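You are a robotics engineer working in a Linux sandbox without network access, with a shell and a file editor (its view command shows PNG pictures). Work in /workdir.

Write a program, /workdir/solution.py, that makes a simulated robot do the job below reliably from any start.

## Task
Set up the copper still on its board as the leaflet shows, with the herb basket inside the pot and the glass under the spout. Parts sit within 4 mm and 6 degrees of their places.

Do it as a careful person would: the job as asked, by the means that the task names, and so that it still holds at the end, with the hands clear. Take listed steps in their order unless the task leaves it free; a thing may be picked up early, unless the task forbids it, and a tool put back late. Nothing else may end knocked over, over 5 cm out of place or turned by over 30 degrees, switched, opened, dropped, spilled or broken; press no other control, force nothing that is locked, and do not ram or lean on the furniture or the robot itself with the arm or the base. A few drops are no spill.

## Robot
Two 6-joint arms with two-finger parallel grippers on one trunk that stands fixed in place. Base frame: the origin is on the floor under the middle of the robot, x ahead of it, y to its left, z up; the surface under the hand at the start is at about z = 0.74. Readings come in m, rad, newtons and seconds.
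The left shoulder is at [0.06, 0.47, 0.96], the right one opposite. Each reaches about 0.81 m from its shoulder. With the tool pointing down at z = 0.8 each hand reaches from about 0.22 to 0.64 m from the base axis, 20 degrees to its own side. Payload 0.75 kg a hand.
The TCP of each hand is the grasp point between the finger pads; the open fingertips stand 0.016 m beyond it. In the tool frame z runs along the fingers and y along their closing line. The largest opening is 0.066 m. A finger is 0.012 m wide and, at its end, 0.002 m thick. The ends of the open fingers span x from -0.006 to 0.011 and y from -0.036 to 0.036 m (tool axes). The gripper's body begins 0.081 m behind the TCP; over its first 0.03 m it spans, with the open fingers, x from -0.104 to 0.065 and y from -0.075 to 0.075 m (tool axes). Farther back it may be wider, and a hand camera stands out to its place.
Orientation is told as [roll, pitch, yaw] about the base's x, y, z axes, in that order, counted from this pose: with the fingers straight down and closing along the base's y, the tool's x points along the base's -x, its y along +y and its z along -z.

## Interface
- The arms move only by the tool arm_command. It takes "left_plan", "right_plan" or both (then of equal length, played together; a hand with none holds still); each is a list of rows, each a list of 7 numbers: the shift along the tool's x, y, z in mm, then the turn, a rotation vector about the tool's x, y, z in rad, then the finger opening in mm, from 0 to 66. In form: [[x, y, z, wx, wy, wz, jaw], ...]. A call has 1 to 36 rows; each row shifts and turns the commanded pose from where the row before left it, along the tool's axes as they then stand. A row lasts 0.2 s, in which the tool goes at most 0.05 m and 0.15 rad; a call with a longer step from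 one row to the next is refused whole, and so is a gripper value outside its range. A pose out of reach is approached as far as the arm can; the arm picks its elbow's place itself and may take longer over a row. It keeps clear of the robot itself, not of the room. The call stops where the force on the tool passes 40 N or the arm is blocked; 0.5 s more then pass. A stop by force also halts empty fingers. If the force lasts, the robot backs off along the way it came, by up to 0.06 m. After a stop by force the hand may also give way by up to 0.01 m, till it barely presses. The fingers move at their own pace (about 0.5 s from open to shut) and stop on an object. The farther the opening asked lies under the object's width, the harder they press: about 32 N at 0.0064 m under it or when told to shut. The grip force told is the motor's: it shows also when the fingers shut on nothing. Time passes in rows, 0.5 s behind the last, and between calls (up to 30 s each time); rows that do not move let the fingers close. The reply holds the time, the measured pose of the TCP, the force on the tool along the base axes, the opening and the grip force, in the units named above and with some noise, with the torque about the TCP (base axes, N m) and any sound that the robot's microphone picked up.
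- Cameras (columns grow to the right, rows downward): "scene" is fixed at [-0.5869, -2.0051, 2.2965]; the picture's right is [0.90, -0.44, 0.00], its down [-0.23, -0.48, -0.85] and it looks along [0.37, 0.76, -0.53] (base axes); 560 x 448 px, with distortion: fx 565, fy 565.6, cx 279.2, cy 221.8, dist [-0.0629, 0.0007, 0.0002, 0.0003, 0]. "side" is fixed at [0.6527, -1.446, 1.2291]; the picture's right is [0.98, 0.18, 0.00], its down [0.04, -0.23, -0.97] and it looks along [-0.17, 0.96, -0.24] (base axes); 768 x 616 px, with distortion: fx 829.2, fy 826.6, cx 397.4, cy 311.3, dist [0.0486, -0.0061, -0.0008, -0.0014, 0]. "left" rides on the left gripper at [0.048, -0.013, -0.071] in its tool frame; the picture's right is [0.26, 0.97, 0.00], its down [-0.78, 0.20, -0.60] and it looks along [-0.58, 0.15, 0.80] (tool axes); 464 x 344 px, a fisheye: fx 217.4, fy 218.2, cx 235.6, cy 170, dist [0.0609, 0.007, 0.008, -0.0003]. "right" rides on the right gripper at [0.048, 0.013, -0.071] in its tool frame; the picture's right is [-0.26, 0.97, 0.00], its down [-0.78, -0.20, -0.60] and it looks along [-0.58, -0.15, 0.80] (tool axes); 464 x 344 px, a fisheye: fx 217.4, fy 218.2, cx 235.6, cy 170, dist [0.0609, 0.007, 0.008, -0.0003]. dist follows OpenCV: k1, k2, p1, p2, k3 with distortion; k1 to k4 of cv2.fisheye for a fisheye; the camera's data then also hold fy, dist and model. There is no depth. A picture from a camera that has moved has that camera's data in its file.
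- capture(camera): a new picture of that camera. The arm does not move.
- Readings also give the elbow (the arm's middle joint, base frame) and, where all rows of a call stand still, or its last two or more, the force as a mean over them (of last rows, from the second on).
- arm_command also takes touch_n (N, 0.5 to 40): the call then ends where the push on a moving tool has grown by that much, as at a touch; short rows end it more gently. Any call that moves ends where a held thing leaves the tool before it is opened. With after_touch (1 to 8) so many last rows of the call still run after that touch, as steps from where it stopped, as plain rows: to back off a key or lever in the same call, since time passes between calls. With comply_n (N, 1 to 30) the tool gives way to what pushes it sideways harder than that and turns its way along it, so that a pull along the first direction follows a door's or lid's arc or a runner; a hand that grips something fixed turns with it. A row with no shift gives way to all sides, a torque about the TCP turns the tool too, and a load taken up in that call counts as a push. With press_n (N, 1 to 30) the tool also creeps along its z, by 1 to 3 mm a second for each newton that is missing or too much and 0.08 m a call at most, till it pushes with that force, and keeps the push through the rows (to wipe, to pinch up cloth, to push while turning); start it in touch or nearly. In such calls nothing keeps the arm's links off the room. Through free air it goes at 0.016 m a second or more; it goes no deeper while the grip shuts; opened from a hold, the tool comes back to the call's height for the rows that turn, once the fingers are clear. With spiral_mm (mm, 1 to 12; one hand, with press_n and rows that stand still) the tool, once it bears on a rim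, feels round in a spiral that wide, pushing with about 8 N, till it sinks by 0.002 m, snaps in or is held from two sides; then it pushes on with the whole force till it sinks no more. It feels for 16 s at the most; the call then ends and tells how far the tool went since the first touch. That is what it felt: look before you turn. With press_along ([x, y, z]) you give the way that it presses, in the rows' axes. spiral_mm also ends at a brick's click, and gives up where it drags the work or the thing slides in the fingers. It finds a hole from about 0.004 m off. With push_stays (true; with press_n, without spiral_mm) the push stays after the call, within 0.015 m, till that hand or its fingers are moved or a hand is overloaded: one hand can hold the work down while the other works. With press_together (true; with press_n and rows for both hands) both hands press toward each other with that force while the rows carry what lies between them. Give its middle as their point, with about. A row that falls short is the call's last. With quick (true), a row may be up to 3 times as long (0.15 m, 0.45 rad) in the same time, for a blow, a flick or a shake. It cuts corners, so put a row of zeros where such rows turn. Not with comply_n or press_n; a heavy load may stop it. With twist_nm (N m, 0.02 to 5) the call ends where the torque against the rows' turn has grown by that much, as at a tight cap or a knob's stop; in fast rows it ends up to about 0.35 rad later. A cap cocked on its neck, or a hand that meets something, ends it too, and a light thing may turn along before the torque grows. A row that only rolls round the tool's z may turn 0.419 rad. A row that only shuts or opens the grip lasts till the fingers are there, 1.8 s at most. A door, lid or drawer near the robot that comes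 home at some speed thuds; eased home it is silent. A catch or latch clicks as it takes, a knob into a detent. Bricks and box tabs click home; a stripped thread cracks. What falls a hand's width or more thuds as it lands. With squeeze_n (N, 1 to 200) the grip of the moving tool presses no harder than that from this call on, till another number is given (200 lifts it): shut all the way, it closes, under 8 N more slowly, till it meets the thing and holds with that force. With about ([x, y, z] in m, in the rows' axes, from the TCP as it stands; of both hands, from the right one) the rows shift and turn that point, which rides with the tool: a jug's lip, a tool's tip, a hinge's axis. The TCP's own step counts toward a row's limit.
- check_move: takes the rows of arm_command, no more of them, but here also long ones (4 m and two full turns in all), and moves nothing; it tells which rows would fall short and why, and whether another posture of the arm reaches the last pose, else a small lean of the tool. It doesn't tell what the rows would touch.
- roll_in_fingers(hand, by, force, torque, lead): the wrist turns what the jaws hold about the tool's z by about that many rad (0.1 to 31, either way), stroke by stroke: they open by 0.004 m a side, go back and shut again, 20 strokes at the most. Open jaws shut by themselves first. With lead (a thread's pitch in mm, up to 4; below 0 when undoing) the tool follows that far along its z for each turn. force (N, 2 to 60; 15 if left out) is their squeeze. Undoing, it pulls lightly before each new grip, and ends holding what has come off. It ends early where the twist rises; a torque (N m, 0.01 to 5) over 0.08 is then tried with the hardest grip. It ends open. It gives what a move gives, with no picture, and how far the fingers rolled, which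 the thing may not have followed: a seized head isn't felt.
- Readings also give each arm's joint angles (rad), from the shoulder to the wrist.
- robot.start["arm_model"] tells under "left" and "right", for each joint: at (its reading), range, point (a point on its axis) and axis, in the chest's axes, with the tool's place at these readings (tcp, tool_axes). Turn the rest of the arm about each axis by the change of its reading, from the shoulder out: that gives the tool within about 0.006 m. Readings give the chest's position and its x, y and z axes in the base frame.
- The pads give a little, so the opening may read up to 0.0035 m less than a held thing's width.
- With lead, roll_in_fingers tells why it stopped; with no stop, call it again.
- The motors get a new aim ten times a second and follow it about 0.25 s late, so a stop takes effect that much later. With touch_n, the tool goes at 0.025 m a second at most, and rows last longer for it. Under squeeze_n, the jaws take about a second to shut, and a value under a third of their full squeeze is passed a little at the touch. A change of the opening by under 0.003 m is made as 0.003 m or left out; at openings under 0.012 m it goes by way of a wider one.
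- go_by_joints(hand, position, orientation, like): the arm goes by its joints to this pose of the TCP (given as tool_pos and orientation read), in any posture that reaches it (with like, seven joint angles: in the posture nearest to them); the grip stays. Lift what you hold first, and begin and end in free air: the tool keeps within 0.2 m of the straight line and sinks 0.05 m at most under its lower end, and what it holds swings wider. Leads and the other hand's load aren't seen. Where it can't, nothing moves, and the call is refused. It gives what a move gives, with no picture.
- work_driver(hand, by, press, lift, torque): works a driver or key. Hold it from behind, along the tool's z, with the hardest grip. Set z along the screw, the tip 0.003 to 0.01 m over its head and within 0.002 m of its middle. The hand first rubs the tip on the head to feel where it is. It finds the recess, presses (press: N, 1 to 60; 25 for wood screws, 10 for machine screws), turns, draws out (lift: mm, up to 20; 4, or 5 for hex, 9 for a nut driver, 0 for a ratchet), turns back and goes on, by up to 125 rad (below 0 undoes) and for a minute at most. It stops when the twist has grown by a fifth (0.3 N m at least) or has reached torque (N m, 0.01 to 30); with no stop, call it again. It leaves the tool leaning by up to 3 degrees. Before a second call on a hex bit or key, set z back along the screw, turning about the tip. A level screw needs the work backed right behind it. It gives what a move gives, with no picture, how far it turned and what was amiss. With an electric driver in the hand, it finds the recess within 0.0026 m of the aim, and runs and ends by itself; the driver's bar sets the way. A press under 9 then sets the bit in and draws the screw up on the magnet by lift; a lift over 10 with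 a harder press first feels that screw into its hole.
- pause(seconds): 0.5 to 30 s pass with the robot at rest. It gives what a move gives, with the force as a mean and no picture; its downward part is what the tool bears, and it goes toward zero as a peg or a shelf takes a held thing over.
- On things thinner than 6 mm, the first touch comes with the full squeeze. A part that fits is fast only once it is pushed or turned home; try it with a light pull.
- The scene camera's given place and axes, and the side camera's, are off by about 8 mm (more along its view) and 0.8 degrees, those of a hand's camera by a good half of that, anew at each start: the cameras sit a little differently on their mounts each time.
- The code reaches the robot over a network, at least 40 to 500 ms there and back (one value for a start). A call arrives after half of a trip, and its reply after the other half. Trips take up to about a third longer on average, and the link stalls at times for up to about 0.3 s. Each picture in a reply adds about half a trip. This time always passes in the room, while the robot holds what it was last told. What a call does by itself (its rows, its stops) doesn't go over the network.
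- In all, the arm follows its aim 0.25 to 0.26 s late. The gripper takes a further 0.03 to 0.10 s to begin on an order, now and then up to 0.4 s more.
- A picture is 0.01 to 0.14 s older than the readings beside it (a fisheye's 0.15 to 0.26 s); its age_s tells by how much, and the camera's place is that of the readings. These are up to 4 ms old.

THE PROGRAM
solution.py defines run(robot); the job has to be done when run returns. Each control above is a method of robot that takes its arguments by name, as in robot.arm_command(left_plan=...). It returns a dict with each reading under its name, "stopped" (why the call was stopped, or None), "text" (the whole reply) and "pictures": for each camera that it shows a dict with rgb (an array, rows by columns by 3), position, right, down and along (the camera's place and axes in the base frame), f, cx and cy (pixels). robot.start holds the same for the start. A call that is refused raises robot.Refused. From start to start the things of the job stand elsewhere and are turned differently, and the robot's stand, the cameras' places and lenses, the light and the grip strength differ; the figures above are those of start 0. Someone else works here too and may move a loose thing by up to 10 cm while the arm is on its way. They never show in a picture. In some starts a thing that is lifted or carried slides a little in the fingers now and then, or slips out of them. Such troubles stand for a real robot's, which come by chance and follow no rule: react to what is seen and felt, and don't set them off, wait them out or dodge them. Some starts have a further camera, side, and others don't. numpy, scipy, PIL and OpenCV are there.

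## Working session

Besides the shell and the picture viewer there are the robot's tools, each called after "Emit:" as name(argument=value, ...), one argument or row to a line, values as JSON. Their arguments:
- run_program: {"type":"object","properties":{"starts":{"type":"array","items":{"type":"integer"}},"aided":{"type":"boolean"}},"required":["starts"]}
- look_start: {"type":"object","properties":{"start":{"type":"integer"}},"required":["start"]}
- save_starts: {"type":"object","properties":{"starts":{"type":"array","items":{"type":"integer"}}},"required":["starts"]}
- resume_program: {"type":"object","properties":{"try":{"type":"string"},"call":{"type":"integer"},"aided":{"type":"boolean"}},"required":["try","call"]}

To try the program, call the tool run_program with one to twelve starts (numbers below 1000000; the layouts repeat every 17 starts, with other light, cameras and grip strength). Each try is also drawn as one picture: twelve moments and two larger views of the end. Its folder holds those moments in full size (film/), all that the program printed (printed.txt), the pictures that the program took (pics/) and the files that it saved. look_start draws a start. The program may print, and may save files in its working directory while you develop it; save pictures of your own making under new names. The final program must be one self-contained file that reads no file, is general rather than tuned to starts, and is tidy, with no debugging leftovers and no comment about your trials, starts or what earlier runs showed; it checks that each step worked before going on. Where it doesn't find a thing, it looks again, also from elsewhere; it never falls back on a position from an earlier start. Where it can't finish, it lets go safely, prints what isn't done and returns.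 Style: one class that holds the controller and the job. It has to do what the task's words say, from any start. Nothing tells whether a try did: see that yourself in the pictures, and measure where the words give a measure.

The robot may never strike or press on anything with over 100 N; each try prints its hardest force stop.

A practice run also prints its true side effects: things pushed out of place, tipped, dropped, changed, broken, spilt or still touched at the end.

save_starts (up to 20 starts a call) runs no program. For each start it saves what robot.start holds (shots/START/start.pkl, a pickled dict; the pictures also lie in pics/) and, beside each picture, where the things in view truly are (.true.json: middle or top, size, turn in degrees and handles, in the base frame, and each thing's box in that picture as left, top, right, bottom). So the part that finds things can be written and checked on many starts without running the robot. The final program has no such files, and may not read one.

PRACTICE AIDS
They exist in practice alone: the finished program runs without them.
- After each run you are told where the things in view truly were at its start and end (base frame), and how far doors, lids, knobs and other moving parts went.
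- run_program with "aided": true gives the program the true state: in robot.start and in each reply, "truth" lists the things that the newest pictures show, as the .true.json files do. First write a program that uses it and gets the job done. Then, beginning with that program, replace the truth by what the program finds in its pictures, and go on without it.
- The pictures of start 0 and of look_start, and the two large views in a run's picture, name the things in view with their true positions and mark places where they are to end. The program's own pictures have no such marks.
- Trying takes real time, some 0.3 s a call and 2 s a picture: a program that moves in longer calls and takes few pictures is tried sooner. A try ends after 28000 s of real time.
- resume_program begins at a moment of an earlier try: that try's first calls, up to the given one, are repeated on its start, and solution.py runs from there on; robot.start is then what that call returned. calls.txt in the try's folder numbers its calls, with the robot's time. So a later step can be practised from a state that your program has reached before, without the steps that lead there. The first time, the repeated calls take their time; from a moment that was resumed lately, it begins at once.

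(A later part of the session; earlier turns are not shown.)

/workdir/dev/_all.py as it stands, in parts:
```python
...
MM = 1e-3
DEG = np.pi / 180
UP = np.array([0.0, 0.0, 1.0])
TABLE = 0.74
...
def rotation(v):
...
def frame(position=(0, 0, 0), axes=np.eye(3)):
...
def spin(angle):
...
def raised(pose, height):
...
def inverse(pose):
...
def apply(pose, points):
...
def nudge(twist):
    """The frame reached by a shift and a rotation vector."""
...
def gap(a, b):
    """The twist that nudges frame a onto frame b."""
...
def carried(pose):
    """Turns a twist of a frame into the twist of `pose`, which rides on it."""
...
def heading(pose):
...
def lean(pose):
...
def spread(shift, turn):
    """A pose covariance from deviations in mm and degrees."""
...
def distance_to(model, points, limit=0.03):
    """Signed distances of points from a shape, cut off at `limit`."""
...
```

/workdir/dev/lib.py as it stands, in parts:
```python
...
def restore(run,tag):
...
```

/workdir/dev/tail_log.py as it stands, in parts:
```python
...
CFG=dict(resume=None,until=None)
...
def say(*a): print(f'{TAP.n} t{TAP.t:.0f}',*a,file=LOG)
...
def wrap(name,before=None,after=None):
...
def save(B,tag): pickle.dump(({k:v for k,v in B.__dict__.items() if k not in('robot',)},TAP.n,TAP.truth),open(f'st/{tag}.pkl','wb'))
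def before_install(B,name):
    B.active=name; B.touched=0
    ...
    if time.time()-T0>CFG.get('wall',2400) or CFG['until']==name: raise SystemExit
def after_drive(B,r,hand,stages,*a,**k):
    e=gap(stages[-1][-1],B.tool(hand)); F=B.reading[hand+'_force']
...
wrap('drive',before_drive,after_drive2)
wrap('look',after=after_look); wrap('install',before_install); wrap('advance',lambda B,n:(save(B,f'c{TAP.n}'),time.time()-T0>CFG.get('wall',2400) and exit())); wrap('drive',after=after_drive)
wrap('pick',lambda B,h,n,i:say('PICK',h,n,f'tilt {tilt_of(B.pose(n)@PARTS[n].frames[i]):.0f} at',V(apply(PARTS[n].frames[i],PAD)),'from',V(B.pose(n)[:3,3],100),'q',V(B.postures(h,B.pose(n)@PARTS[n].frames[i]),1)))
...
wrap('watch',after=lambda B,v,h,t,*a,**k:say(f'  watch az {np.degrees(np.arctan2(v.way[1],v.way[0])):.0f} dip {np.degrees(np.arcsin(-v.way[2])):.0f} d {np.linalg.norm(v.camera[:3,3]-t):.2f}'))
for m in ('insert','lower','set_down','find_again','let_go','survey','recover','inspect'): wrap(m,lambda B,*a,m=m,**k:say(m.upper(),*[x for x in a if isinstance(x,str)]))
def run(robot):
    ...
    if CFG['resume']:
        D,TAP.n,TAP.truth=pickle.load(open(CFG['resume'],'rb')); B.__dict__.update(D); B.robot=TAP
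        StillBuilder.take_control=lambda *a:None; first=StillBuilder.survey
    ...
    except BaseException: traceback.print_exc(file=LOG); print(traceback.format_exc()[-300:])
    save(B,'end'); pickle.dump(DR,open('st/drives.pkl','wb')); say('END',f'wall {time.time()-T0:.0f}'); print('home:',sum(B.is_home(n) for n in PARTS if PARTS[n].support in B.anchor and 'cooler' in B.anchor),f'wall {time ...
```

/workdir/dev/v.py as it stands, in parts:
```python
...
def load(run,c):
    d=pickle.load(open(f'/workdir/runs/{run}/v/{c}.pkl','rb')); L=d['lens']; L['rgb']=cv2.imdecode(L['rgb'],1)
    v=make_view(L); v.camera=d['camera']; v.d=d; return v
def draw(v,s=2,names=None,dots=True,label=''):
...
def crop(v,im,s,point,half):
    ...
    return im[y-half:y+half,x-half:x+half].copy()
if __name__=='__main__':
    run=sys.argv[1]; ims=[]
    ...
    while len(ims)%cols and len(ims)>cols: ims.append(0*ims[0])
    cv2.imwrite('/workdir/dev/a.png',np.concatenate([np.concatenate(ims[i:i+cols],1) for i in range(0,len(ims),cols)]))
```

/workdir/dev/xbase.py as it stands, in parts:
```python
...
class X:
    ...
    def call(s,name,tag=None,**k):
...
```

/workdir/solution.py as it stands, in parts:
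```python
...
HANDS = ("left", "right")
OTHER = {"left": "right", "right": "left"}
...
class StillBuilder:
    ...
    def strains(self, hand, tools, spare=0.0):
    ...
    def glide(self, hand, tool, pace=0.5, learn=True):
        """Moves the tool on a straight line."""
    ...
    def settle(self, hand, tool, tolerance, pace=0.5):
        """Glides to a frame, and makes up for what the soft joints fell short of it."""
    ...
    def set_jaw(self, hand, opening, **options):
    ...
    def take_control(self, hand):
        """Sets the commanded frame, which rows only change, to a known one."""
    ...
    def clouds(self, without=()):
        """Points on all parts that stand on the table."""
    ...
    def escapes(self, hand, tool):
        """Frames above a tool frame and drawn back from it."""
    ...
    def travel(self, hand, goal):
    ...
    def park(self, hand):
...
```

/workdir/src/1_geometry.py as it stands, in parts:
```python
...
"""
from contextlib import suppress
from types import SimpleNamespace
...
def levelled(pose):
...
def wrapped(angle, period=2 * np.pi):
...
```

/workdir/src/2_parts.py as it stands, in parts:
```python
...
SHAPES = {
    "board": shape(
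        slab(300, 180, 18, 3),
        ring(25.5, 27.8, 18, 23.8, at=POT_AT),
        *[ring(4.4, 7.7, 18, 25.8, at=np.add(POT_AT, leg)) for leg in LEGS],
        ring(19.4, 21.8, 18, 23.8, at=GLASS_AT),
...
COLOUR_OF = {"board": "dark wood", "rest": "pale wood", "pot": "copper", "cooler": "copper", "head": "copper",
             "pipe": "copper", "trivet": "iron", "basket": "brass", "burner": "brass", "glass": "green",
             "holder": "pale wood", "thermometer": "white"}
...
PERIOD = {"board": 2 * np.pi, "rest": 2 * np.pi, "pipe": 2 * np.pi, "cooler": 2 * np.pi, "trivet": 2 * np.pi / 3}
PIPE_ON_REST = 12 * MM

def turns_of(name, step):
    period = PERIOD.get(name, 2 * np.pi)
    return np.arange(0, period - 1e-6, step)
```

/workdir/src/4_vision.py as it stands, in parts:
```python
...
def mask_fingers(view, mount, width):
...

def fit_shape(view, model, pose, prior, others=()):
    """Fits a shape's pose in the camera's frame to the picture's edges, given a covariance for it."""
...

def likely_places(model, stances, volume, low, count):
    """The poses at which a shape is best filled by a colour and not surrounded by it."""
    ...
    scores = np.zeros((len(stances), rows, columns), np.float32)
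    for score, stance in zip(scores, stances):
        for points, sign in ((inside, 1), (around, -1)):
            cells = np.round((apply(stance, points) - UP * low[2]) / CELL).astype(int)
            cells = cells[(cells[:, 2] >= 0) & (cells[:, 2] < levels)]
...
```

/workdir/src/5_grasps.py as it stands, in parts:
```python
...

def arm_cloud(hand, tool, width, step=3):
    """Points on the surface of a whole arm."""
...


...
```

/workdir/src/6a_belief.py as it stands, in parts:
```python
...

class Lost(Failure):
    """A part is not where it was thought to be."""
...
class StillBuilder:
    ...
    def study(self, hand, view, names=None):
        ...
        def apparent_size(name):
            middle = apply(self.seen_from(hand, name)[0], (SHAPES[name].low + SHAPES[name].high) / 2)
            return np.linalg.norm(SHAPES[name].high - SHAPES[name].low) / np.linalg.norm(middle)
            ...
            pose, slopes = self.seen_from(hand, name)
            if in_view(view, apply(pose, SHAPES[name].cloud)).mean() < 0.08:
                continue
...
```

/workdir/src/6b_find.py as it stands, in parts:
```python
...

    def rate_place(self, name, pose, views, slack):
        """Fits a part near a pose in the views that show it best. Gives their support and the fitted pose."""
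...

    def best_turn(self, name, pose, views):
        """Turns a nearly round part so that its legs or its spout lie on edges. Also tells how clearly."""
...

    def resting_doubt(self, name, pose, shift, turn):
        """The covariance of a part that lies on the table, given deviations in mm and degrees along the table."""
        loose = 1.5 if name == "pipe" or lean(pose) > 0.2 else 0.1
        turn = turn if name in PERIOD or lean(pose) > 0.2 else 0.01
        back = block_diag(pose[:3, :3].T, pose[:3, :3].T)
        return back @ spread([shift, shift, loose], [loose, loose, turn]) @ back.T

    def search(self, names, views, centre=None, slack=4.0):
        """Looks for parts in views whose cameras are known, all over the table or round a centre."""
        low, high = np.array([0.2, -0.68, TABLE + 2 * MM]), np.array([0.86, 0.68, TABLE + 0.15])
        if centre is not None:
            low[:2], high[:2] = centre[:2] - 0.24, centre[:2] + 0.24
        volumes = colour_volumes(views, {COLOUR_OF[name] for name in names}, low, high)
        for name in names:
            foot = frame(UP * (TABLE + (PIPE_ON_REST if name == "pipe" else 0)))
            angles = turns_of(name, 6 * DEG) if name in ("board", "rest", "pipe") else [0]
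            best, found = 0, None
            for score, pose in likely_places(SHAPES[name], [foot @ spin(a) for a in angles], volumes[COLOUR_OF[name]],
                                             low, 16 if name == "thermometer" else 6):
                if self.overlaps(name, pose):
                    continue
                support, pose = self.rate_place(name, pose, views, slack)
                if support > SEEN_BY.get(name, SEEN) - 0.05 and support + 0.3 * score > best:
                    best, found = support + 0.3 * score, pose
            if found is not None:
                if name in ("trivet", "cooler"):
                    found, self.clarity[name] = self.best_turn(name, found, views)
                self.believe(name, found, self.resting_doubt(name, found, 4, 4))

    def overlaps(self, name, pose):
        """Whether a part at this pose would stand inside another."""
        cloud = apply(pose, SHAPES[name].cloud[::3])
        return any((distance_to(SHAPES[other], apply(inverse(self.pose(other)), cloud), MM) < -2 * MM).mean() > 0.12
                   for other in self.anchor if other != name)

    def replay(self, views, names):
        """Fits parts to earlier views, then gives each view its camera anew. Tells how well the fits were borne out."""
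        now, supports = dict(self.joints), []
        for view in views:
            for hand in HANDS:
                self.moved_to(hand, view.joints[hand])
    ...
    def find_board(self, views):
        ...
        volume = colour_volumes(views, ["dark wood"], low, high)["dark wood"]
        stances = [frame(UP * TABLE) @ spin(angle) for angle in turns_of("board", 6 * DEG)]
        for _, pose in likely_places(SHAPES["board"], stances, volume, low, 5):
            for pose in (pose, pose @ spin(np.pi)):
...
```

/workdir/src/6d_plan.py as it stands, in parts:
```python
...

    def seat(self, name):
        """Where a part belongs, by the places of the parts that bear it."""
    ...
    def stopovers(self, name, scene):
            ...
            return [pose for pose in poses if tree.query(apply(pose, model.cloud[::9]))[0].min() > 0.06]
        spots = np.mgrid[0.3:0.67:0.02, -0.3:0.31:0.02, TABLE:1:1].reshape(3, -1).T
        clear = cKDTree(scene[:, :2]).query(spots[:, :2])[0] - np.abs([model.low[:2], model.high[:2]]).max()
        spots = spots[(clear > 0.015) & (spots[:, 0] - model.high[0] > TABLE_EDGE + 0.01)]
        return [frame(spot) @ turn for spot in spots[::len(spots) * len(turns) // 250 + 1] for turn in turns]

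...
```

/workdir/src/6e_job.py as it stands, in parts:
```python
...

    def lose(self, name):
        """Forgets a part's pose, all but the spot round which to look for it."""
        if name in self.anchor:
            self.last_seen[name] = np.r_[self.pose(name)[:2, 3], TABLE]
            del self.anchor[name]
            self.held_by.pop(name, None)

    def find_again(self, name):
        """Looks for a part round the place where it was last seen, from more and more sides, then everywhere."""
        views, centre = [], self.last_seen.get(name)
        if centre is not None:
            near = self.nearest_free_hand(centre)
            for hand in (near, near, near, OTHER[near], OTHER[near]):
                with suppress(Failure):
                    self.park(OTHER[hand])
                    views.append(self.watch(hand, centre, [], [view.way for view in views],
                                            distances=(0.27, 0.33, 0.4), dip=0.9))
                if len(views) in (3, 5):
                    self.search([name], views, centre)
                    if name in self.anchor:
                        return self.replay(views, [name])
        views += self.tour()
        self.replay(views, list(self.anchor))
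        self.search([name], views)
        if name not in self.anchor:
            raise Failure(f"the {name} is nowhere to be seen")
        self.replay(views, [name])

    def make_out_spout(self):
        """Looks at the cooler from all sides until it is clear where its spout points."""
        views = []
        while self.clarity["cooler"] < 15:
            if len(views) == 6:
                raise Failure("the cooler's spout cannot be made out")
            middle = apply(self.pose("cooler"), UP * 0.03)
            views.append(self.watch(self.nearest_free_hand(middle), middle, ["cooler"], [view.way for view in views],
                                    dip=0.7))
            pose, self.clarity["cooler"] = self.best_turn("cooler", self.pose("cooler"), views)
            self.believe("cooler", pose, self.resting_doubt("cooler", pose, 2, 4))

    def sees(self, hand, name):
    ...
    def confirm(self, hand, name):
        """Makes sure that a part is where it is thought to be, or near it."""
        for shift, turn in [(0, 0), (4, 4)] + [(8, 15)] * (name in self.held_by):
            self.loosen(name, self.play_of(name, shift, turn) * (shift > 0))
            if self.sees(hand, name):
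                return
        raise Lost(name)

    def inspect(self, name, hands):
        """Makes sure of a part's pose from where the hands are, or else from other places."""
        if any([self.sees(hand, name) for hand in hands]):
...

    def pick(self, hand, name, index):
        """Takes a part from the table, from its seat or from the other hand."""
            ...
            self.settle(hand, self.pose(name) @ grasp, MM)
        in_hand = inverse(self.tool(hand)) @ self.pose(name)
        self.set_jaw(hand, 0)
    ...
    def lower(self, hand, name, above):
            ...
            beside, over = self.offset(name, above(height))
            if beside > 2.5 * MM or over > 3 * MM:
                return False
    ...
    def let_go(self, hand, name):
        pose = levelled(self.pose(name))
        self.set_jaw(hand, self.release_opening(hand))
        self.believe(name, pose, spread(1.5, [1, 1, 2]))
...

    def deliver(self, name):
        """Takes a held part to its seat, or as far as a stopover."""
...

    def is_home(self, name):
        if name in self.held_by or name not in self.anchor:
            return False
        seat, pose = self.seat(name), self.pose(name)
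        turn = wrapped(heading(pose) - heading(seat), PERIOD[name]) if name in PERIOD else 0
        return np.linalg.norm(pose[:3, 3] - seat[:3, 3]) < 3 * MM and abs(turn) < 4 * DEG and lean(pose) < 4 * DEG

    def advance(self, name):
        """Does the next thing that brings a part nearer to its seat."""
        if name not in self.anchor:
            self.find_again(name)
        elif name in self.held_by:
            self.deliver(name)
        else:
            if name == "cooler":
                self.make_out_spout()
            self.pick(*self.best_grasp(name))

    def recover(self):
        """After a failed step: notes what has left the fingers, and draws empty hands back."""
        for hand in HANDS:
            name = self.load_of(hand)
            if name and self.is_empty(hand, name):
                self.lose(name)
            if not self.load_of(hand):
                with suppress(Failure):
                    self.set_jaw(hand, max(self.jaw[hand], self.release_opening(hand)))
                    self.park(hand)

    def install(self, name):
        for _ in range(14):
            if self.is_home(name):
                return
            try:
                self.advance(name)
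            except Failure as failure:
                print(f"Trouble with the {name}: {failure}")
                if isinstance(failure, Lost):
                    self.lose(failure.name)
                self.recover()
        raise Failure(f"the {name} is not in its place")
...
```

```bash
cd /workdir; python - <<'E'
def sub(f,a,b,n=1):
    s=open(f).read(); assert a in s,(f,a); open(f,'w').write(s.replace(a,b) if n==0 else s.replace(a,b,n))
sub('src/2_parts.py','''    return np.arange(0, period - 1e-6, step)
''','''    return np.arange(0, period - 1e-6, step)


def middle_of(name):
    return (SHAPES[name].low + SHAPES[name].high) / 2


def laid(name, turn):
    """The pose of a part that is turned by a rotation vector and lies on the table, its middle over the origin."""
    pose = frame(axes=rotation(turn)) @ frame(-middle_of(name))
    return raised(pose, TABLE - apply(pose, SHAPES[name].cloud)[:, 2].min())


def stances(name, fallen):
    """The ways in which a part stands on the table, or else may lie there after a fall."""
    if not fallen:
        foot = frame(UP * (TABLE + PIPE_ON_REST * (name == "pipe")))
        return [foot @ spin(angle) for angle in turns_of(name, 6 * DEG)[:None if name in LONG else 1]]
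    if name == "pipe":
        return [spin(angle) @ laid(name, [side * np.pi / 2, 0, 0]) for side in (1, -1) for angle in turns_of(name, 0.17)]
    return [laid(name, [np.pi, 0, 0])] + [spin(angle) @ laid(name, [tilt * DEG, 0, 0])
                                          for tilt in (-40, -65, -90, -115, -140) for angle in np.arange(0, 6.28, 0.35)]
''')
sub('src/2_parts.py','PIPE_ON_REST = ','LONG = ("board", "rest", "pipe")\nPIPE_ON_REST = ')
sub('src/4_vision.py','''def fit_shape(''','''def fit_in_views(model, pose, views, screens, deviations):
    """Searches round a pose, shifting a shape and turning it about its middle, for edges in several views at once."""
    random, middle = np.random.default_rng(0), (model.low + model.high) / 2
    for scale in (1, 1, 0.7, 0.5, 0.35, 0.25, 0.15, 0.1):
        twists = scale * deviations * random.normal(size=(400, 6))
        twists[0] = 0
        twists[:, :3] += middle - Rotation.from_rotvec(twists[:, 3:]).apply(middle)
        scores = np.zeros(len(twists))
        for view, others in zip(views, screens):
            local = inverse(view.camera) @ pose
            points, normals = visible_edges(view, model, local, others, 5.0)
            if len(points) > 8:
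                scores += edge_scores(view, local, points, normals, twists, 3.0 if scale > 0.3 else 1.3)
        pose = pose @ nudge(twists[np.argsort(-scores)[:3]].mean(0))
    return pose


def fit_shape(''')
s=open('src/6b_find.py').read()
a=s.index('    def rate_place'); b=s.index('    def best_turn')
s=s[:a]+'''    def best_views(self, name, pose, views, count):
        """The views that show a part at a pose best, and for each the other parts in its camera's frame."""
        shown = []
        for view in views:
            local = inverse(view.camera) @ pose
            share = in_view(view, apply(local, SHAPES[name].cloud[::5])).mean()
            if share > 0.35:
                shown.append((share ** 2 / np.linalg.norm(local[:3, 3]), len(shown), view))
        views = [view for _, _, view in sorted(shown, reverse=True)[:count]]
        return views, [[(SHAPES[other], inverse(view.camera) @ self.pose(other), 2 * MM)
                        for other in self.anchor if other != name] for view in views]

    def rate_place(self, name, pose, views, slack):
        """Fits a part near a pose in the views that show it best. Gives their support and the fitted pose."""
        fits = []
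        for view, others in zip(*self.best_views(name, pose, views, 6)):
            prior = self.resting_doubt(name, pose, slack, 1.2 * slack) + spread(0.35 * slack, 0.06 * slack)
            fit = fit_shape(view, SHAPES[name], inverse(view.camera) @ pose, prior, others)
            if fit and fit.count >= 25:
                fits.append((fit.support, view.camera @ fit.pose))
            if len(fits) == 3 or len(fits) == 2 and max(fits[0][0], fits[1][0]) < 0.4:
                break
        if not fits:
            return 0, pose
        found = np.median([gap(pose, fitted) for _, fitted in fits], 0)
        scatter = np.mean([np.linalg.norm(gap(pose, fitted)[:3] - found[:3]) for _, fitted in fits])
        fitted = pose @ nudge(found)
        pose = frame([*fitted[:2, 3], pose[2, 3]]) @ spin(heading(fitted @ inverse(pose))) @ frame(axes=pose[:3, :3])
        support = np.mean([support for support, _ in fits])
        return support - 25 * max(scatter - 2 * MM, 0) - 0.04 * (3 - len(fits)), pose

    def rate_fallen(self, name, pose, views):
        """Like rate_place, for a part that may lie askew and on other things."""
        deviations = np.array([6 * MM] * 3 + [6 * DEG if name == "pipe" else 11 * DEG] * 3)
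        deviations[5] *= {"pipe": 1, "trivet": 3}.get(name, 0)
        pose = fit_in_views(SHAPES[name], pose, *self.best_views(name, pose, views, 4), deviations)
        return self.rate_place(name, pose, views, 2.0)

'''+s[b:]
a=s.index('    def resting_doubt'); b=s.index('    def overlaps')
s=s[:a]+'''    def resting_doubt(self, name, pose, shift, turn):
        """The covariance of a part at rest, given deviations in mm and degrees along the table."""
        if name in LONG or lean(pose) < 4 * DEG and abs(pose[2, 3] - TABLE) < 4 * MM and name in PERIOD:
            loose = 0.8 if name == "pipe" else 0.1
        loose = 2.0 if lean(pose) > 4 * DEG else 0.8 if name == "pipe" else 0.1
        turn = turn if name in PERIOD or loose > 1 else 0.01
        about_middle = carried(frame(-apply(pose, middle_of(name))) @ pose)
        return about_middle @ spread([shift, shift, loose], [loose, loose, turn]) @ about_middle.T

    def search(self, names, views, centre=None, fallen=False):
        """Looks for parts in views whose cameras are known, all over the table or round a centre."""
        side = 0.8 if fallen else 0.68
        low, high = np.array([0.2, -side, TABLE + 2 * MM]), np.array([0.86, side, TABLE + 0.15])
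        if centre is not None:
            low[:2], high[:2] = centre[:2] - 0.26, centre[:2] + 0.26
        volumes = colour_volumes(views, {COLOUR_OF[name] for name in names}, low, high)
        for name in names:
            volume, found = self.unexplained(volumes[COLOUR_OF[name]], low), []
            for score, pose in likely_places(SHAPES[name], stances(name, False), volume, low,
                                             16 if name == "thermometer" else 6):
                if not self.overlaps(name, pose):
                    found.append((score, *self.rate_place(name, pose, views, 4.0)))
            if fallen:
                lying = [raised(pose, height) for pose in stances(name, True) + stances(name, False)[:1]
                         for height in (0, 0.018)]
                for score, pose in likely_places(SHAPES[name], lying, volume, low, 14):
                    support, pose = self.rate_fallen(name, pose, views)
                    if not self.overlaps(name, pose):
                        found.append((score, support - 0.03, pose))
                if name in PARTS and self.has_seat(name):
                    found.append((0.3, *self.rate_fallen(name, self.seat(name), views)))
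            found = [place for place in found if place[1] > SEEN_BY.get(name, SEEN) - 0.05]
            if found:
                pose = max(found, key=lambda place: 0.3 * place[0] + place[1])[2]
                if name in ("trivet", "cooler"):
                    pose, self.clarity[name] = self.best_turn(name, pose, views)
                self.believe(name, pose, self.resting_doubt(name, pose, 4, 4) + spread(fallen, fallen))

    def unexplained(self, volume, low):
        """A colour volume without the cells that known parts fill."""
        volume, cells = volume.copy(), np.argwhere(volume > 0.1)
        for name in self.anchor:
            filled = distance_to(SHAPES[name], apply(inverse(self.pose(name)), cells * CELL + low), CELL) < 2 * MM
            volume[tuple(cells[filled].T)] = 0
        return volume

'''+s[b:]
s=s.replace('''        if name in LONG or lean(pose) < 4 * DEG and abs(pose[2, 3] - TABLE) < 4 * MM and name in PERIOD:
            loose = 0.8 if name == "pipe" else 0.1
''','')
s=s.replace('''        stances = [frame(UP * TABLE) @ spin(angle) for angle in turns_of("board", 6 * DEG)]
''','').replace('likely_places(SHAPES["board"], stances, volume','likely_places(SHAPES["board"], stances("board", False), volume')
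open('src/6b_find.py','w').write(s)
sub('src/6d_plan.py','''    def seat(self, name):''','''    def has_seat(self, name):
        return PARTS[name].support in self.anchor and (name != "pipe" or "cooler" in self.anchor)

    def seat(self, name):''')
sub('src/4_vision.py','def likely_places(model, stances, volume','def likely_places(model, poses, volume')
s=open('src/4_vision.py').read(); a=s.index('def likely_places'); s=s[:a]+s[a:].replace('stances','poses').replace('for score, stance in','for score, pose in').replace('apply(stance,','apply(pose,').replace('poses[best], stance)[3:]) < 0.4 for stance in','poses[best], pose)[3:]) < 0.4 for pose in'); open('src/4_vision.py','w').write(s)
sub('src/6a_belief.py','apply(self.seen_from(hand, name)[0], (SHAPES[name].low + SHAPES[name].high) / 2)','apply(self.seen_from(hand, name)[0], middle_of(name))')
E
cat > dev/f2.py <<'E'
from v import *
import os
# python f2.py RUN STATE NAME call... : fallen search in saved views
def fix(B):
    for k,x in dict(suspicion=dict.fromkeys(SHAPES,0.),unsafe=np.zeros((0,3))).items(): B.__dict__.setdefault(k,x)
    return B
def views_of(run,cs):
    V=[]
    for c in cs:
        if os.path.exists(f'/workdir/runs/{run}/v/{c}.pkl'):
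            v=load(run,c); mask_fingers(v,v.d['mount'],v.d['width'][v.d['hand']]); v.hand=v.d['hand']; v.joints=v.d['joints']; v.c=c; V.append(v)
    return V
if __name__=='__main__':
    run,tag,name=sys.argv[1:4]; B=fix(restore(run,tag)); V=views_of(run,range(int(sys.argv[4]),int(sys.argv[5])+1)); print([v.c for v in V])
    B.anchor.pop(name,None); c=B.last_seen[name] if len(sys.argv)<7 else None
    f=StillBuilder.rate_fallen
    def g(B,n,p,v):
        r=f(B,n,p,v); print('%.2f'%r[0],apply(p,middle_of(n))*100,p[:3,2],'->',apply(r[1],middle_of(n))*100,r[1][:3,2]); return r
    StillBuilder.rate_fallen=g
    t=time.time(); B.search([name],V,c,True); print(time.time()-t, name in B.anchor, B.clarity)
    if name in B.anchor:
        B.replay(V,[name]); print(B.pose(name)); ims=[]
        for v in B.best_views(name,B.pose(name),V,3)[0]:
            v.d['poses']={n:B.pose(n) for n in B.anchor}; v.d['active']=name; ims.append(crop(v,draw(v,3),3,apply(B.pose(name),middle_of(name)),230))
        cv2.imwrite('/workdir/dev/a.png',np.concatenate(ims,1))
E
export OMP_NUM_THREADS=1 OPENBLAS_NUM_THREADS=1; cd dev; python f2.py 012_start16 c388 cooler 388 395
```

```text
[390, 392, 394]
0.20 [ 52.61 -27.03  79.87] [-0.64  0.76  0.  ] -> [ 53.19 -27.89  78.82] [-0.75  0.65 -0.11]
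0.78 [ 55.01 -27.03  79.87] [0.63 0.78 0.  ] -> [ 54.88 -27.5   79.69] [0.57 0.82 0.02]
0.33 [ 55.41 -27.83  81.39] [ 0.23 -0.6   0.77] -> [ 53.78 -27.97  81.29] [ 0.47 -0.51  0.72]
0.38 [ 53.41 -27.83  81.39] [ 0.56 -0.32  0.77] -> [ 53.24 -27.96  81.01] [ 0.57 -0.33  0.75]
0.28 [ 52.21 -27.83  81.24] [-0.89  0.15  0.42] -> [ 53.14 -27.26  80.08] [-0.81  0.57 -0.15]
0.60 [ 53.01 -29.83  79.87] [-0.64 -0.77  0.  ] -> [ 53.49 -29.39  79.7 ] [-0.55 -0.83  0.01]
0.26 [ 53.01 -27.03  81.24] [-0.58  0.69  0.42] -> [ 52.31 -28.22  81.23] [-0.4   0.77  0.49]
0.79 [ 54.21 -27.43  81.24] [0.3  0.86 0.42] -> [ 54.96 -27.57  79.65] [0.57 0.82 0.02]
0.43 [ 51.01 -25.83  79.59] [-0.41  0.49 -0.77] -> [ 52.04 -26.75  79.32] [-0.55  0.37 -0.75]
0.38 [ 51.01 -25.83  80.32] [-0.58  0.69 -0.42] -> [ 52.36 -26.79  78.96] [-0.66  0.44 -0.62]
0.79 [ 53.81 -26.63  79.87] [0. 1. 0.] -> [ 54.88 -27.53  79.67] [0.58 0.81 0.01]
0.61 [ 53.41 -29.43  81.24] [-0.58 -0.7   0.42] -> [ 53.51 -29.41  79.73] [-0.56 -0.83  0.  ]
0.58 [ 53.41 -28.63  81.39] [-0.22 -0.61  0.77] -> [ 53.2  -29.1   80.12] [-0.58 -0.81  0.09]
0.34 [ 53.01 -27.83  83.19] [ 0.23 -0.6   0.77] -> [ 53.92 -27.83  81.33] [ 0.31 -0.52  0.8 ]
0.33 [ 47.6  -13.5   88.85] [0. 0. 1.] -> [ 47.66 -12.68  88.28] [ 0.22 -0.29  0.93]
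5.356078863143921 True {'cooler': np.float64(22.273073434829712), 'trivet': np.float64(141.6824026107788)}
[[ 0.68 -0.46  0.58  0.52]
 [-0.49  0.3   0.82 -0.31]
 [-0.55 -0.84 -0.02  0.78]
 [ 0.    0.    0.    1.  ]]
```

View /workdir/dev/a.png

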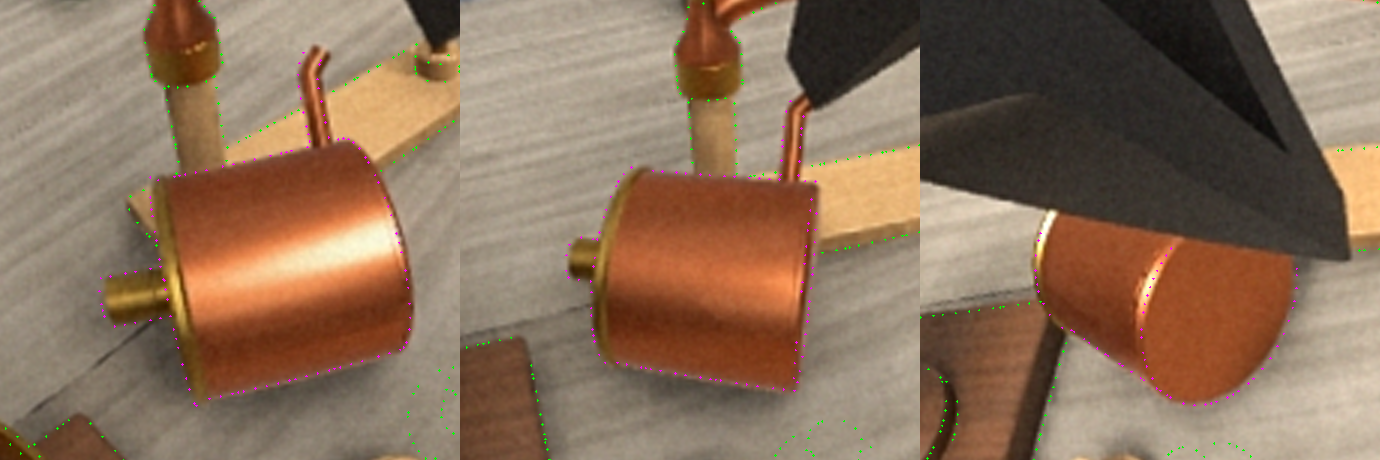

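```bash
cd /workdir; python - <<'E'
s=open('src/6e_job.py').read()
def rep(a,b,new):
    global s
    i=s.index(a); j=s.index(b,i) if b else len(s); s=s[:i]+new+s[j:]
def sub(a,b):
    global s
    assert a in s,a; s=s.replace(a,b,1)
rep('    def lose(','    def make_out_spout','''    def lose(self, name):
        """Forgets a part's pose, all but the spot round which to look for it."""
        if name in self.anchor:
            self.last_seen[name] = np.r_[apply(self.pose(name), middle_of(name))[:2], TABLE]
            del self.anchor[name]
            self.held_by.pop(name, None)
            self.done.discard(name)

    def look_round(self, name, centre):
        """Looks for a part round a spot, from more and more sides, and stays above where it may be."""
        views, near = [], self.nearest_free_hand(centre)
        area = np.mgrid[-0.16:0.16:0.01, -0.16:0.16:0.01, 0:1].reshape(3, -1).T
        self.unsafe = centre + UP * SHAPES[name].high[2] + area[np.linalg.norm(area, axis=1) < 0.16]
        for round_of_looks in ((near, near, near), (near, OTHER[near], OTHER[near])):
            for hand in round_of_looks:
                with suppress(Failure):
                    self.park(OTHER[hand])
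                    views.append(self.watch(hand, centre, [], [view.way for view in views],
                                            distances=(0.25, 0.3, 0.36, 0.42), dip=0.9))
            self.search([name], views, centre, fallen=True)
            if name in self.anchor:
                break
        self.unsafe = area[:0]
        return views

    def find_again(self, name):
        """Looks for a part round the spot where it was last seen, and then everywhere."""
        self.searches[name] += 1
        views = self.look_round(name, self.last_seen[name]) if name in self.last_seen else []
        if name not in self.anchor:
            views += self.tour()
            self.replay(views, list(self.anchor))
            self.search([name], views, fallen=True)
        if name in self.anchor:
            self.replay(views, [name])
            self.searches[name] = 0

    def take_stock(self):
        """Sees to it that all things on the table are where they are thought to be."""
        for name in [name for name in self.anchor if self.suspicion[name] > SUSPECT]:
            self.suspicion[name] = 0
            if name == "board" or name in self.done:
                self.inspect(name, [self.nearest_free_hand(self.pose(name)[:3, 3])])
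            else:
                self.lose(name)
        for name in COLOUR_OF:
            while name not in self.anchor and self.searches[name] < (1 if name in ("holder", "rest") else 2):
                self.find_again(name)

''')
sub('''        """Makes sure that a part is where it is thought to be, or near it."""
''','''        """Makes sure that a part is where it is thought to be, or near it. One in the fingers is still there."""
''')
sub('''            if self.sees(hand, name):
                return
        raise Lost(name)

    def inspect''','''            if self.sees(hand, name):
                return
        if name not in self.held_by or self.is_empty(self.held_by[name], name):
            raise Lost(name)

    def inspect''')
rep('    def pick(','        in_hand = inverse','''    def approach(self, hand, name, grasp):
        """Brings the open fingers round a part, looking again at each step."""
        afar = raised(backed(self.pose(name) @ grasp, 0.09), 0.03)
        if np.isfinite(self.strains(hand, afar)) and room(hand, afar, self.jaw[hand], self.scene(hand)) > 0.02:
            self.travel(hand, afar)
            self.confirm(hand, name)
        self.travel(hand, backed(self.pose(name) @ grasp))
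        self.confirm(hand, name)
        if max(self.suspicion[other] for other in self.anchor) > SUSPECT:
            raise Failure("something else is not where it was")
        outside = self.tool(hand)
        try:
            for back, tolerance in ((0.024, 2 * MM), (0, 1.2 * MM)):
                self.settle(hand, backed(self.pose(name) @ grasp, back), tolerance)
                self.confirm(hand, name)
            if np.linalg.norm(gap(self.tool(hand), self.pose(name) @ grasp)[:3]) > 1.5 * MM:
                self.settle(hand, self.pose(name) @ grasp, MM)
        except Failure:
            self.glide(hand, outside)
            raise

    def pick(self, hand, name, index):
        """Takes a part from the table, from its seat or from the other hand."""
        part, giver, lift = PARTS[name], self.held_by.get(name), self.lift_for(name)
        if not giver:
            self.park(OTHER[hand])
        self.jaw[hand] = part.opening[index]
        self.approach(hand, name, part.frames[index])
''')
sub('''            if beside > 2.5 * MM or over > 3 * MM:''','''            if beside > 2.5 * MM or over + min(height, 0) > 3.5 * MM:''')
sub('''        pose = levelled(self.pose(name))
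        self.set_jaw''','''        pose = self.pose(name) if lean(self.pose(name)) > 0.3 else levelled(self.pose(name))
        self.set_jaw''')
rep('    def is_home',None,'''    def is_home(self, name):
        """Whether a part sits in its seat; one that did so is allowed for the unrest of its estimate."""
        if name in self.held_by or name not in self.anchor or not self.has_seat(name):
            return False
        seat, pose = self.seat(name), self.pose(name)
        turn = wrapped(heading(pose) - heading(seat), PERIOD[name]) if name in PERIOD else 0
        shift, angle = (5.5 * MM, 6 * DEG) if name in self.done else (3.5 * MM, 4 * DEG)
        return np.linalg.norm(pose[:3, 3] - seat[:3, 3]) < shift and max(abs(turn), lean(pose)) < angle

    def next_part(self):
        """The first part of the leaflet that is not in its place; one in the fingers goes first."""
        self.done = {name for name in PARTS if self.is_home(name)}
        return next((name for name in [*self.held_by, *PARTS] if name not in self.done), None)

    def advance(self, name):
        """Does the next thing that brings a part nearer to its seat."""
        if name in self.held_by:
            return self.deliver(name)
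        self.take_stock()
        if name not in self.anchor or not self.has_seat(name):
            raise Impasse(f"the {name} or its seat is nowhere to be seen")
        if name == self.next_part():
            if name == "cooler":
                self.make_out_spout()
            self.pick(*self.best_grasp(name))

    def review(self):
        """Looks at the finished still from both sides."""
        for name in PARTS:
            self.loosen(name, spread(0.7, 0.7))
        for hand in HANDS:
            self.park(OTHER[hand])
            middle = apply(self.pose("board"), UP * 0.15)
            ways = []
            for _ in range(2):
                ways.append(self.watch(hand, middle, ["pipe", "glass"], ways, distances=(0.28, 0.34, 0.4), dip=0.4).way)
        self.take_stock()

    def recover(self, failure):
        """After a failed step: draws empty hands back, and notes what has gone missing."""
        lost = [failure.name] if isinstance(failure, Lost) and failure.name not in self.held_by else []
        for name, hand in list(self.held_by.items()):
            self.set_jaw(hand, 0)
            if self.is_empty(hand, name):
                self.lose(name)
        for hand in HANDS:
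            if not self.load_of(hand):
                with suppress(Failure):
                    self.withdraw(hand)
        for name in lost:
            self.lose(name)

    def assemble(self):
        """Works through the leaflet until a last look finds all parts in their places."""
        steps, reviewed = Counter(), False
        while True:
            name = self.next_part()
            steps[name] += 1
            if name is None and (reviewed or steps[name] > 4):
                return
            if steps[name] > 16:
                raise Impasse(f"the {name} cannot be brought to its place")
            try:
                self.advance(name) if name else self.review()
                reviewed = name is None
            except Failure as failure:
                print(f"Trouble with the {name or 'last look'}: {failure}")
                self.recover(failure)

    def finish(self):
        """Puts down what is still held, takes the hands away and tells what is not done."""
        for name, hand in list(self.held_by.items()):
            for _ in range(3):
                with suppress(Failure, self.robot.Refused):
                    if name in self.held_by:
                        self.put_away(hand, name)
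        for hand in HANDS:
            with suppress(Failure, self.robot.Refused):
                self.withdraw(hand)
        undone = [name for name in PARTS if not self.is_home(name)]
        print("Not in place: " + ", ".join(undone) if undone else "The still is set up.")

    def build(self):
        try:
            for hand in HANDS:
                self.take_control(hand)
            self.survey()
            self.assemble()
        except (Impasse, Failure, self.robot.Refused) as reason:
            print(f"Giving up: {reason}")
        self.finish()


def run(robot):
    StillBuilder(robot).build()
''')
sub('''    def deliver(''','''    def put_away(self, hand, name):
        """Puts a held part on a free spot of the table, lying if it cannot stand."""
        scene, grip = self.clouds(), inverse(self.own_pose(name))
        lying = {"pipe": [[np.pi / 2, 0, 0], [-np.pi / 2, 0, 0]], "thermometer": [[63 * DEG, 0, 0]]}
        rests = [laid(name, turn) @ same for turn in lying.get(name, [np.zeros(3)]) for same in same_turns(name)[::4]]
        poses = np.array([frame([*spot[:2], 0]) @ spin(angle) @ rest for spot in free_spots(name, scene)[::3]
                          for angle in np.arange(0, 6.28, 0.5) for rest in rests]).reshape(-1, 4, 4)
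        costs = self.reach_costs(hand, poses @ grip, HOVER)
        for i in np.argsort(costs)[:min(np.isfinite(costs).sum(), 3000):10]:
            if room(hand, poses[i] @ grip, self.release_opening(hand), scene) > 2 * MM:
                return self.set_down(hand, name, poses[i])
        raise Failure(f"there is no room for the {name}")

    def withdraw(self, hand):
        """Opens an empty hand and takes it up and out of the way."""
        if not self.load_of(hand):
            self.set_jaw(hand, max(self.jaw[hand], self.release_opening(hand)))
            above = [tool for tool in self.escapes(hand, self.tool(hand)) if tool[2, 3] < 1.05]
            if above and self.tool(hand)[2, 3] < 0.92:
                with suppress(Failure):
                    self.travel(hand, max(above, key=lambda tool: tool[2, 3]))
            self.park(hand)

    def deliver(''')
open('src/6e_job.py','w').write(s)
def fsub(f,a,b):
    t=open(f).read(); assert a in t,(f,a); open(f,'w').write(t.replace(a,b,1))
fsub('src/1_geometry.py','from contextlib','from collections import Counter\nfrom contextlib')
fsub('src/6a_belief.py','class Lost(','class Impasse(Exception):\n    """The job cannot be finished."""\n\n\nclass Lost(')
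fsub('src/6a_belief.py','PARK = ','SUSPECT = 0.5\nPARK = ')
fsub('src/6d_plan.py','''        spots = np.mgrid[0.3:0.67:0.02, -0.3:0.31:0.02, TABLE:1:1].reshape(3, -1).T
        clear = cKDTree(scene[:, :2]).query(spots[:, :2])[0] - np.abs([model.low[:2], model.high[:2]]).max()
        spots = spots[(clear > 0.015) & (spots[:, 0] - model.high[0] > TABLE_EDGE + 0.01)]
''','''        spots = free_spots(name, scene)
''')
fsub('src/5_grasps.py','def arm_cloud(','''def free_spots(name, scene):
    """Points on the table with room for a part."""
    radius = np.abs([SHAPES[name].low[:2], SHAPES[name].high[:2]]).max() * (0.75 if name == "pipe" else 1)
    spots = np.mgrid[0.3:0.67:0.02, -0.5:0.51:0.02, TABLE:1:1].reshape(3, -1).T
    clear = cKDTree(scene[:, :2]).query(spots[:, :2])[0] - radius
    return spots[(clear > 0.015) & (spots[:, 0] - radius > TABLE_EDGE + 0.01)]


def arm_cloud(''')
# dev tail
t=open('dev/tail_log.py').read()
a=t.index('def before_install'); b=t.index('def after_drive(')
t=t[:a]+'''def before_advance(B,name='review'):
    if getattr(B,'active',None)!=name: B.active=name if name in PARTS else None; B.touched=0; save(B,name); say('=====',name,f'wall {time.time()-T0:.0f}')
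    save(B,f'c{TAP.n}')
    if time.time()-T0>CFG.get('wall',2400) or CFG['until']==name: raise SystemExit
'''+t[b:]
t=t.replace("wrap('install',before_install); wrap('advance',lambda B,n:(save(B,f'c{TAP.n}'),time.time()-T0>CFG.get('wall',2400) and exit()));","wrap('advance',before_advance); wrap('review',before_advance);")
t=t.replace("'recover','inspect')","'recover','inspect','lose','tour','put_away')")
t=t.replace("print('home:',sum(B.is_home(n) for n in PARTS if PARTS[n].support in B.anchor and 'cooler' in B.anchor),","print('home:',sum(B.is_home(n) for n in PARTS),")
t=t.replace("B.__dict__.update(D); B.robot=TAP","B.__dict__.update(dict(suspicion=dict.fromkeys(SHAPES,0.),searches=dict.fromkeys(SHAPES,0),unsafe=np.zeros((0,3)),done=set())); B.__dict__.update(D); B.robot=TAP; B.active=None")
open('dev/tail_log.py','w').write(t)
E
cat dev/cfg.py; echo "CFG.update(wall=1500)" > dev/cfg.py; python dev/build.py tail_log.py; python -m pyflakes solution.py 2>/dev/null | head; export OMP_NUM_THREADS=1 OPENBLAS_NUM_THREADS=1; (python dev/d2.py runs/008_start0 runs/008_start1 runs/008_start2 & python dev/p1.py 3 7 4 5; wait)
```

```text
0 24s boar 6.0/0, rest 2.7/-1, POT 4.5, cool 3.6/0, HEAD 4.3, pipe 2.5/-0, triv 3.3/-0, BASKET 6.6, burn 2.4, glas 1.5, hold 1.9, THERMOMETER 4.2 {'cooler': 29, 'trivet': 148}
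3 41s burn l15:2.6 @(0.34,-0.02,0.74) r15:0.5 | triv l0:5.1 @(0.44,0.16,0.74) r45:0.2 | pot r68:0.1 | bask r68:0.2 | head r30:0.0 | glas r15:0.1 | cool r0:0.0 | pipe r23:0.1 | ther r45:0.0
7 13s burn l8:0.6 | triv l8:0.0 | pot l23:0.0 | bask l22:0.0 | head l45:0.0 | glas FAIL | cool FAIL | pipe r82:0.6 | ther r68:0.4
4 40s burn l60:2.8 | triv l45:1.8 | pot l82:0.4 | bask l75:0.5 | head l83:0.3 | glas l38:0.1 | cool r30:0.0 | pipe r23:3.2 @(0.40,-0.07,0.96) l90:0.2 | ther r68:0.1
5 46s burn l60:2.1 | triv l45:1.3 | pot l75:0.4 | bask l75:0.4 | head l82:0.2 | glas l38:0.1 | cool r45:0.1 | pipe r15:3.1 @(0.38,-0.06,0.88) l83:0.2 | ther r8:3.0 @(0.33,-0.11,1.01) l82:0.6Traceback (most recent call last):
  File "/workdir/dev/d2.py", line 18, in <module>
    B,views=load(d); t=time.time(); s=int(d.split('start')[1])
            ~~~~^^^
  File "/workdir/dev/d2.py", line 4, in load
    st,V=pickle.load(open(d+'/survey.pkl','rb')); views=[]
                     ~~~~^^^^^^^^^^^^^^^^^^^^^^
FileNotFoundError: [Errno 2] No such file or directory: 'runs/008_start1/survey.pkl'
```

Emit:
run_program(
  starts=[12,13,6,5],
  aided=true,
)

```text
start 12: the program ran to its end; ended at 1171 s after 839 calls; force stops 0; side effects: hs dial is still touched; picture: runs/014_start12/film.png
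truly, at the start (base frame, m): still board middle [0.472, -0.06, 0.798], turned -90.0 degrees; spirit burner middle [0.372, 0.265, 0.761], turned 126.0 degrees; still trivet middle [0.609, 0.335, 0.773], turned -169.0 degrees; copper still pot middle [0.489, 0.183, 0.792], turned -81.0 degrees; herb basket middle [0.451, 0.345, 0.772], turned -101.0 degrees; onion shaped still head middle [0.65, 0.129, 0.791], turned -51.0 degrees; little green glass middle [0.329, -0.056, 0.767], turned -9.0 degrees; worm cooler middle [0.317, -0.319, 0.788], turned 157.0 degrees; swan neck pipe middle [0.556, -0.41, 0.82], turned -100.0 degrees; dial thermometer middle [0.613, -0.115, 0.761], turned 2.0 degrees; pipe rest middle [0.555, -0.414, 0.791], turned -100.0 degrees
truly, at the end (base frame, m): still board middle [0.472, -0.06, 0.798], turned -90.0 degrees; spirit burner middle [0.49, 0.019, 0.779], turned -167.0 degrees; still trivet middle [0.49, 0.019, 0.791], turned 150.0 degrees; copper still pot middle [0.49, 0.02, 0.868], turned -59.0 degrees; herb basket middle [0.49, 0.019, 0.914], turned -12.0 degrees; onion shaped still head middle [0.489, 0.019, 0.959], turned -82.0 degrees; little green glass middle [0.417, -0.142, 0.785], turned -48.0 degrees; worm cooler middle [0.473, -0.141, 0.888], turned -88.0 degrees; swan neck pipe middle [0.489, -0.057, 0.988], turned -89.0 degrees; dial thermometer middle [0.489, 0.019, 1.079], turned -50.0 degrees; leaflet middle [0.839, -0.04, 0.873], turned -96.0 degrees
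Trouble with the thermometer: the thermometer does not go into its seat
Trouble with the thermometer: the thermometer does not go into its seat
Trouble with the thermometer: the thermometer does not go into its seat
Trouble with the thermometer: the thermometer does not go into its seat
Trouble with the thermometer: the thermometer does not go into its seat
Trouble with the thermometer: the thermometer does not go into its seat
home: 8 wall 1506

start 13: the program ran to its end; ended at 1299 s after 813 calls; force stops 0; side effects: none; picture: runs/014_start13/film.png
truly, at the start (base frame, m): still board middle [0.438, -0.027, 0.798], turned -89.0 degrees; spirit burner middle [0.306, 0.216, 0.761], turned 60.0 degrees; still trivet middle [0.357, 0.347, 0.773], turned -174.0 degrees; copper still pot middle [0.514, 0.26, 0.792], turned -59.0 degrees; herb basket middle [0.64, 0.105, 0.772], turned 2.0 degrees; onion shaped still head middle [0.523, 0.412, 0.791], turned 97.0 degrees; little green glass middle [0.3, -0.078, 0.767], turned 74.0 degrees; worm cooler middle [0.464, -0.497, 0.788], turned -6.0 degrees; swan neck pipe middle [0.665, -0.231, 0.82], turned -84.0 degrees; dial thermometer middle [0.357, -0.221, 0.761], turned -39.0 degrees; thermometer holder middle [0.465, -0.235, 0.753], turned -90.0 degrees
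truly, at the end (base frame, m): still board middle [0.438, -0.027, 0.798], turned -89.0 degrees; spirit burner middle [0.454, 0.051, 0.779], turned 98.0 degrees; still trivet middle [0.455, 0.051, 0.791], turned 151.0 degrees; copper still pot middle [0.455, 0.05, 0.868], turned -81.0 degrees; herb basket middle [0.455, 0.049, 0.914], turned 71.0 degrees; onion shaped still head middle [0.456, 0.05, 0.959], turned 90.0 degrees; little green glass middle [0.384, -0.11, 0.785], turned -165.0 degrees; worm cooler middle [0.441, -0.109, 0.888], turned -89.0 degrees; swan neck pipe middle [0.457, -0.025, 0.988], turned -88.0 degrees; dial thermometer middle [0.557, 0.337, 0.75], turned -46.0 degrees; thermometer holder middle [0.465, -0.235, 0.753], turned -90.0 degrees
Trouble with the thermometer: the thermometer does not go into its seat
Trouble with the thermometer: the thermometer does not go into its seat
Trouble with the thermometer: the thermometer does not go into its seat
Trouble with the thermometer: the thermometer does not go into its seat
Trouble with the thermometer: the thermometer does not go into its seat
Trouble with the thermometer: the thermometer is not where it was
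Trouble with the thermometer: the thermometer is not where it was
home: 8 wall 1511

start 6: the program ran to its end; ended at 1441 s after 840 calls; force stops 0; side effects: hs swan is still touched; picture: runs/014_start6/film.png
truly, at the start (base frame, m): still board middle [0.487, -0.122, 0.798], turned -86.0 degrees; spirit burner middle [0.561, 0.362, 0.761], turned 150.0 degrees; still trivet middle [0.354, 0.275, 0.773], turned 8.0 degrees; copper still pot middle [0.533, 0.155, 0.792], turned -4.0 degrees; herb basket middle [0.313, 0.073, 0.772], turned 103.0 degrees; onion shaped still head middle [0.698, 0.218, 0.791], turned 40.0 degrees; little green glass middle [0.415, 0.097, 0.767], turned 156.0 degrees; worm cooler middle [0.468, -0.506, 0.788], turned 167.0 degrees; swan neck pipe middle [0.607, -0.425, 0.82], turned -97.0 degrees; dial thermometer middle [0.385, -0.354, 0.761], turned 55.0 degrees; thermometer holder middle [0.465, -0.335, 0.753], turned -90.0 degrees; pipe rest middle [0.607, -0.43, 0.791], turned -97.0 degrees
truly, at the end (base frame, m): still board middle [0.487, -0.122, 0.798], turned -86.0 degrees; spirit burner middle [0.5, -0.043, 0.779], turned 160.0 degrees; still trivet middle [0.499, -0.043, 0.791], turned -86.0 degrees; copper still pot middle [0.5, -0.042, 0.868], turned -68.0 degrees; herb basket middle [0.5, -0.042, 0.914], turned 54.0 degrees; onion shaped still head middle [0.5, -0.042, 0.959], turned 33.0 degrees; little green glass middle [0.437, -0.207, 0.785], turned 85.0 degrees; worm cooler middle [0.494, -0.204, 0.888], turned -84.0 degrees; swan neck pipe middle [0.355, -0.095, 0.794], turned -20.0 degrees; dial thermometer middle [0.814, 0.278, 0.761], turned 144.0 degrees; thermometer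 holder middle [0.465, -0.335, 0.753], turned -90.0 degrees
Trouble with the burner: the burner is not where it was
Trouble with the thermometer: the thermometer does not go into its seat
Trouble with the thermometer: the thermometer does not go into its seat
Trouble with the thermometer: the thermometer does not go into its seat
Trouble with the thermometer: the thermometer does not go into its seat
Trouble with the thermometer: the pipe is not where it was
home: 7 wall 1599

start 5: the program ran to its end; ended at 251 s after 101 calls; force stops 0; side effects: none; picture: runs/014_start5/film.png
truly, at the start (base frame, m): still board middle [0.546, 0.04, 0.798], turned 176.0 degrees; spirit burner middle [0.332, 0.143, 0.761], turned -32.0 degrees; still trivet middle [0.307, 0.375, 0.773], turned 33.0 degrees; copper still pot middle [0.545, 0.291, 0.792], turned -71.0 degrees; herb basket middle [0.699, 0.274, 0.772], turned -147.0 degrees; onion shaped still head middle [0.647, 0.506, 0.791], turned 121.0 degrees; little green glass middle [0.349, -0.112, 0.767], turned -49.0 degrees; worm cooler middle [0.402, -0.396, 0.788], turned -2.0 degrees; swan neck pipe middle [0.595, -0.296, 0.82], turned -66.0 degrees; dial thermometer middle [0.482, -0.321, 0.761], turned 4.0 degrees; thermometer holder middle [0.465, -0.185, 0.753], turned -90.0 degrees
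truly, at the end (base frame, m): still board middle [0.546, 0.04, 0.798], turned 176.0 degrees; spirit burner middle [0.439, 0.354, 0.761], turned -13.0 degrees; still trivet middle [0.307, 0.375, 0.773], turned 33.0 degrees; copper still pot middle [0.545, 0.291, 0.792], turned -71.0 degrees; herb basket middle [0.699, 0.274, 0.772], turned -147.0 degrees; onion shaped still head middle [0.647, 0.506, 0.791], turned 121.0 degrees; little green glass middle [0.349, -0.112, 0.767], turned -49.0 degrees; worm cooler middle [0.402, -0.396, 0.788], turned -2.0 degrees; swan neck pipe middle [0.595, -0.296, 0.82], turned -66.0 degrees; dial thermometer middle [0.482, -0.321, 0.761], turned 4.0 degrees
Trouble with the burner: the left arm finds no free way
Trouble with the burner: the left arm finds no free way
Trouble with the burner: the left arm finds no free way
Trouble with the burner: the left arm finds no free way
Trouble with the burner: the left arm finds no free way
Trouble with the burner: the left arm finds no free way
Trouble with the burner: the left arm finds no free way
Trouble with the burner: the left arm finds no free way
Trouble with the burner: the left arm finds no free way
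Trouble with the burner: the left arm finds no free way
Trouble with the burner: the left arm finds no free way
Trouble with the burner: the left arm finds no free way
Trouble with the burner: the left arm finds no free way
Trouble with the burner: the left arm finds no free way
Trouble with the burner: the left arm finds no free way
Giving up: the burner cannot be brought to its place
Not in place: burner, trivet, pot, basket, head, glass, cooler, pipe, thermometer
home: 0 wall 267
```

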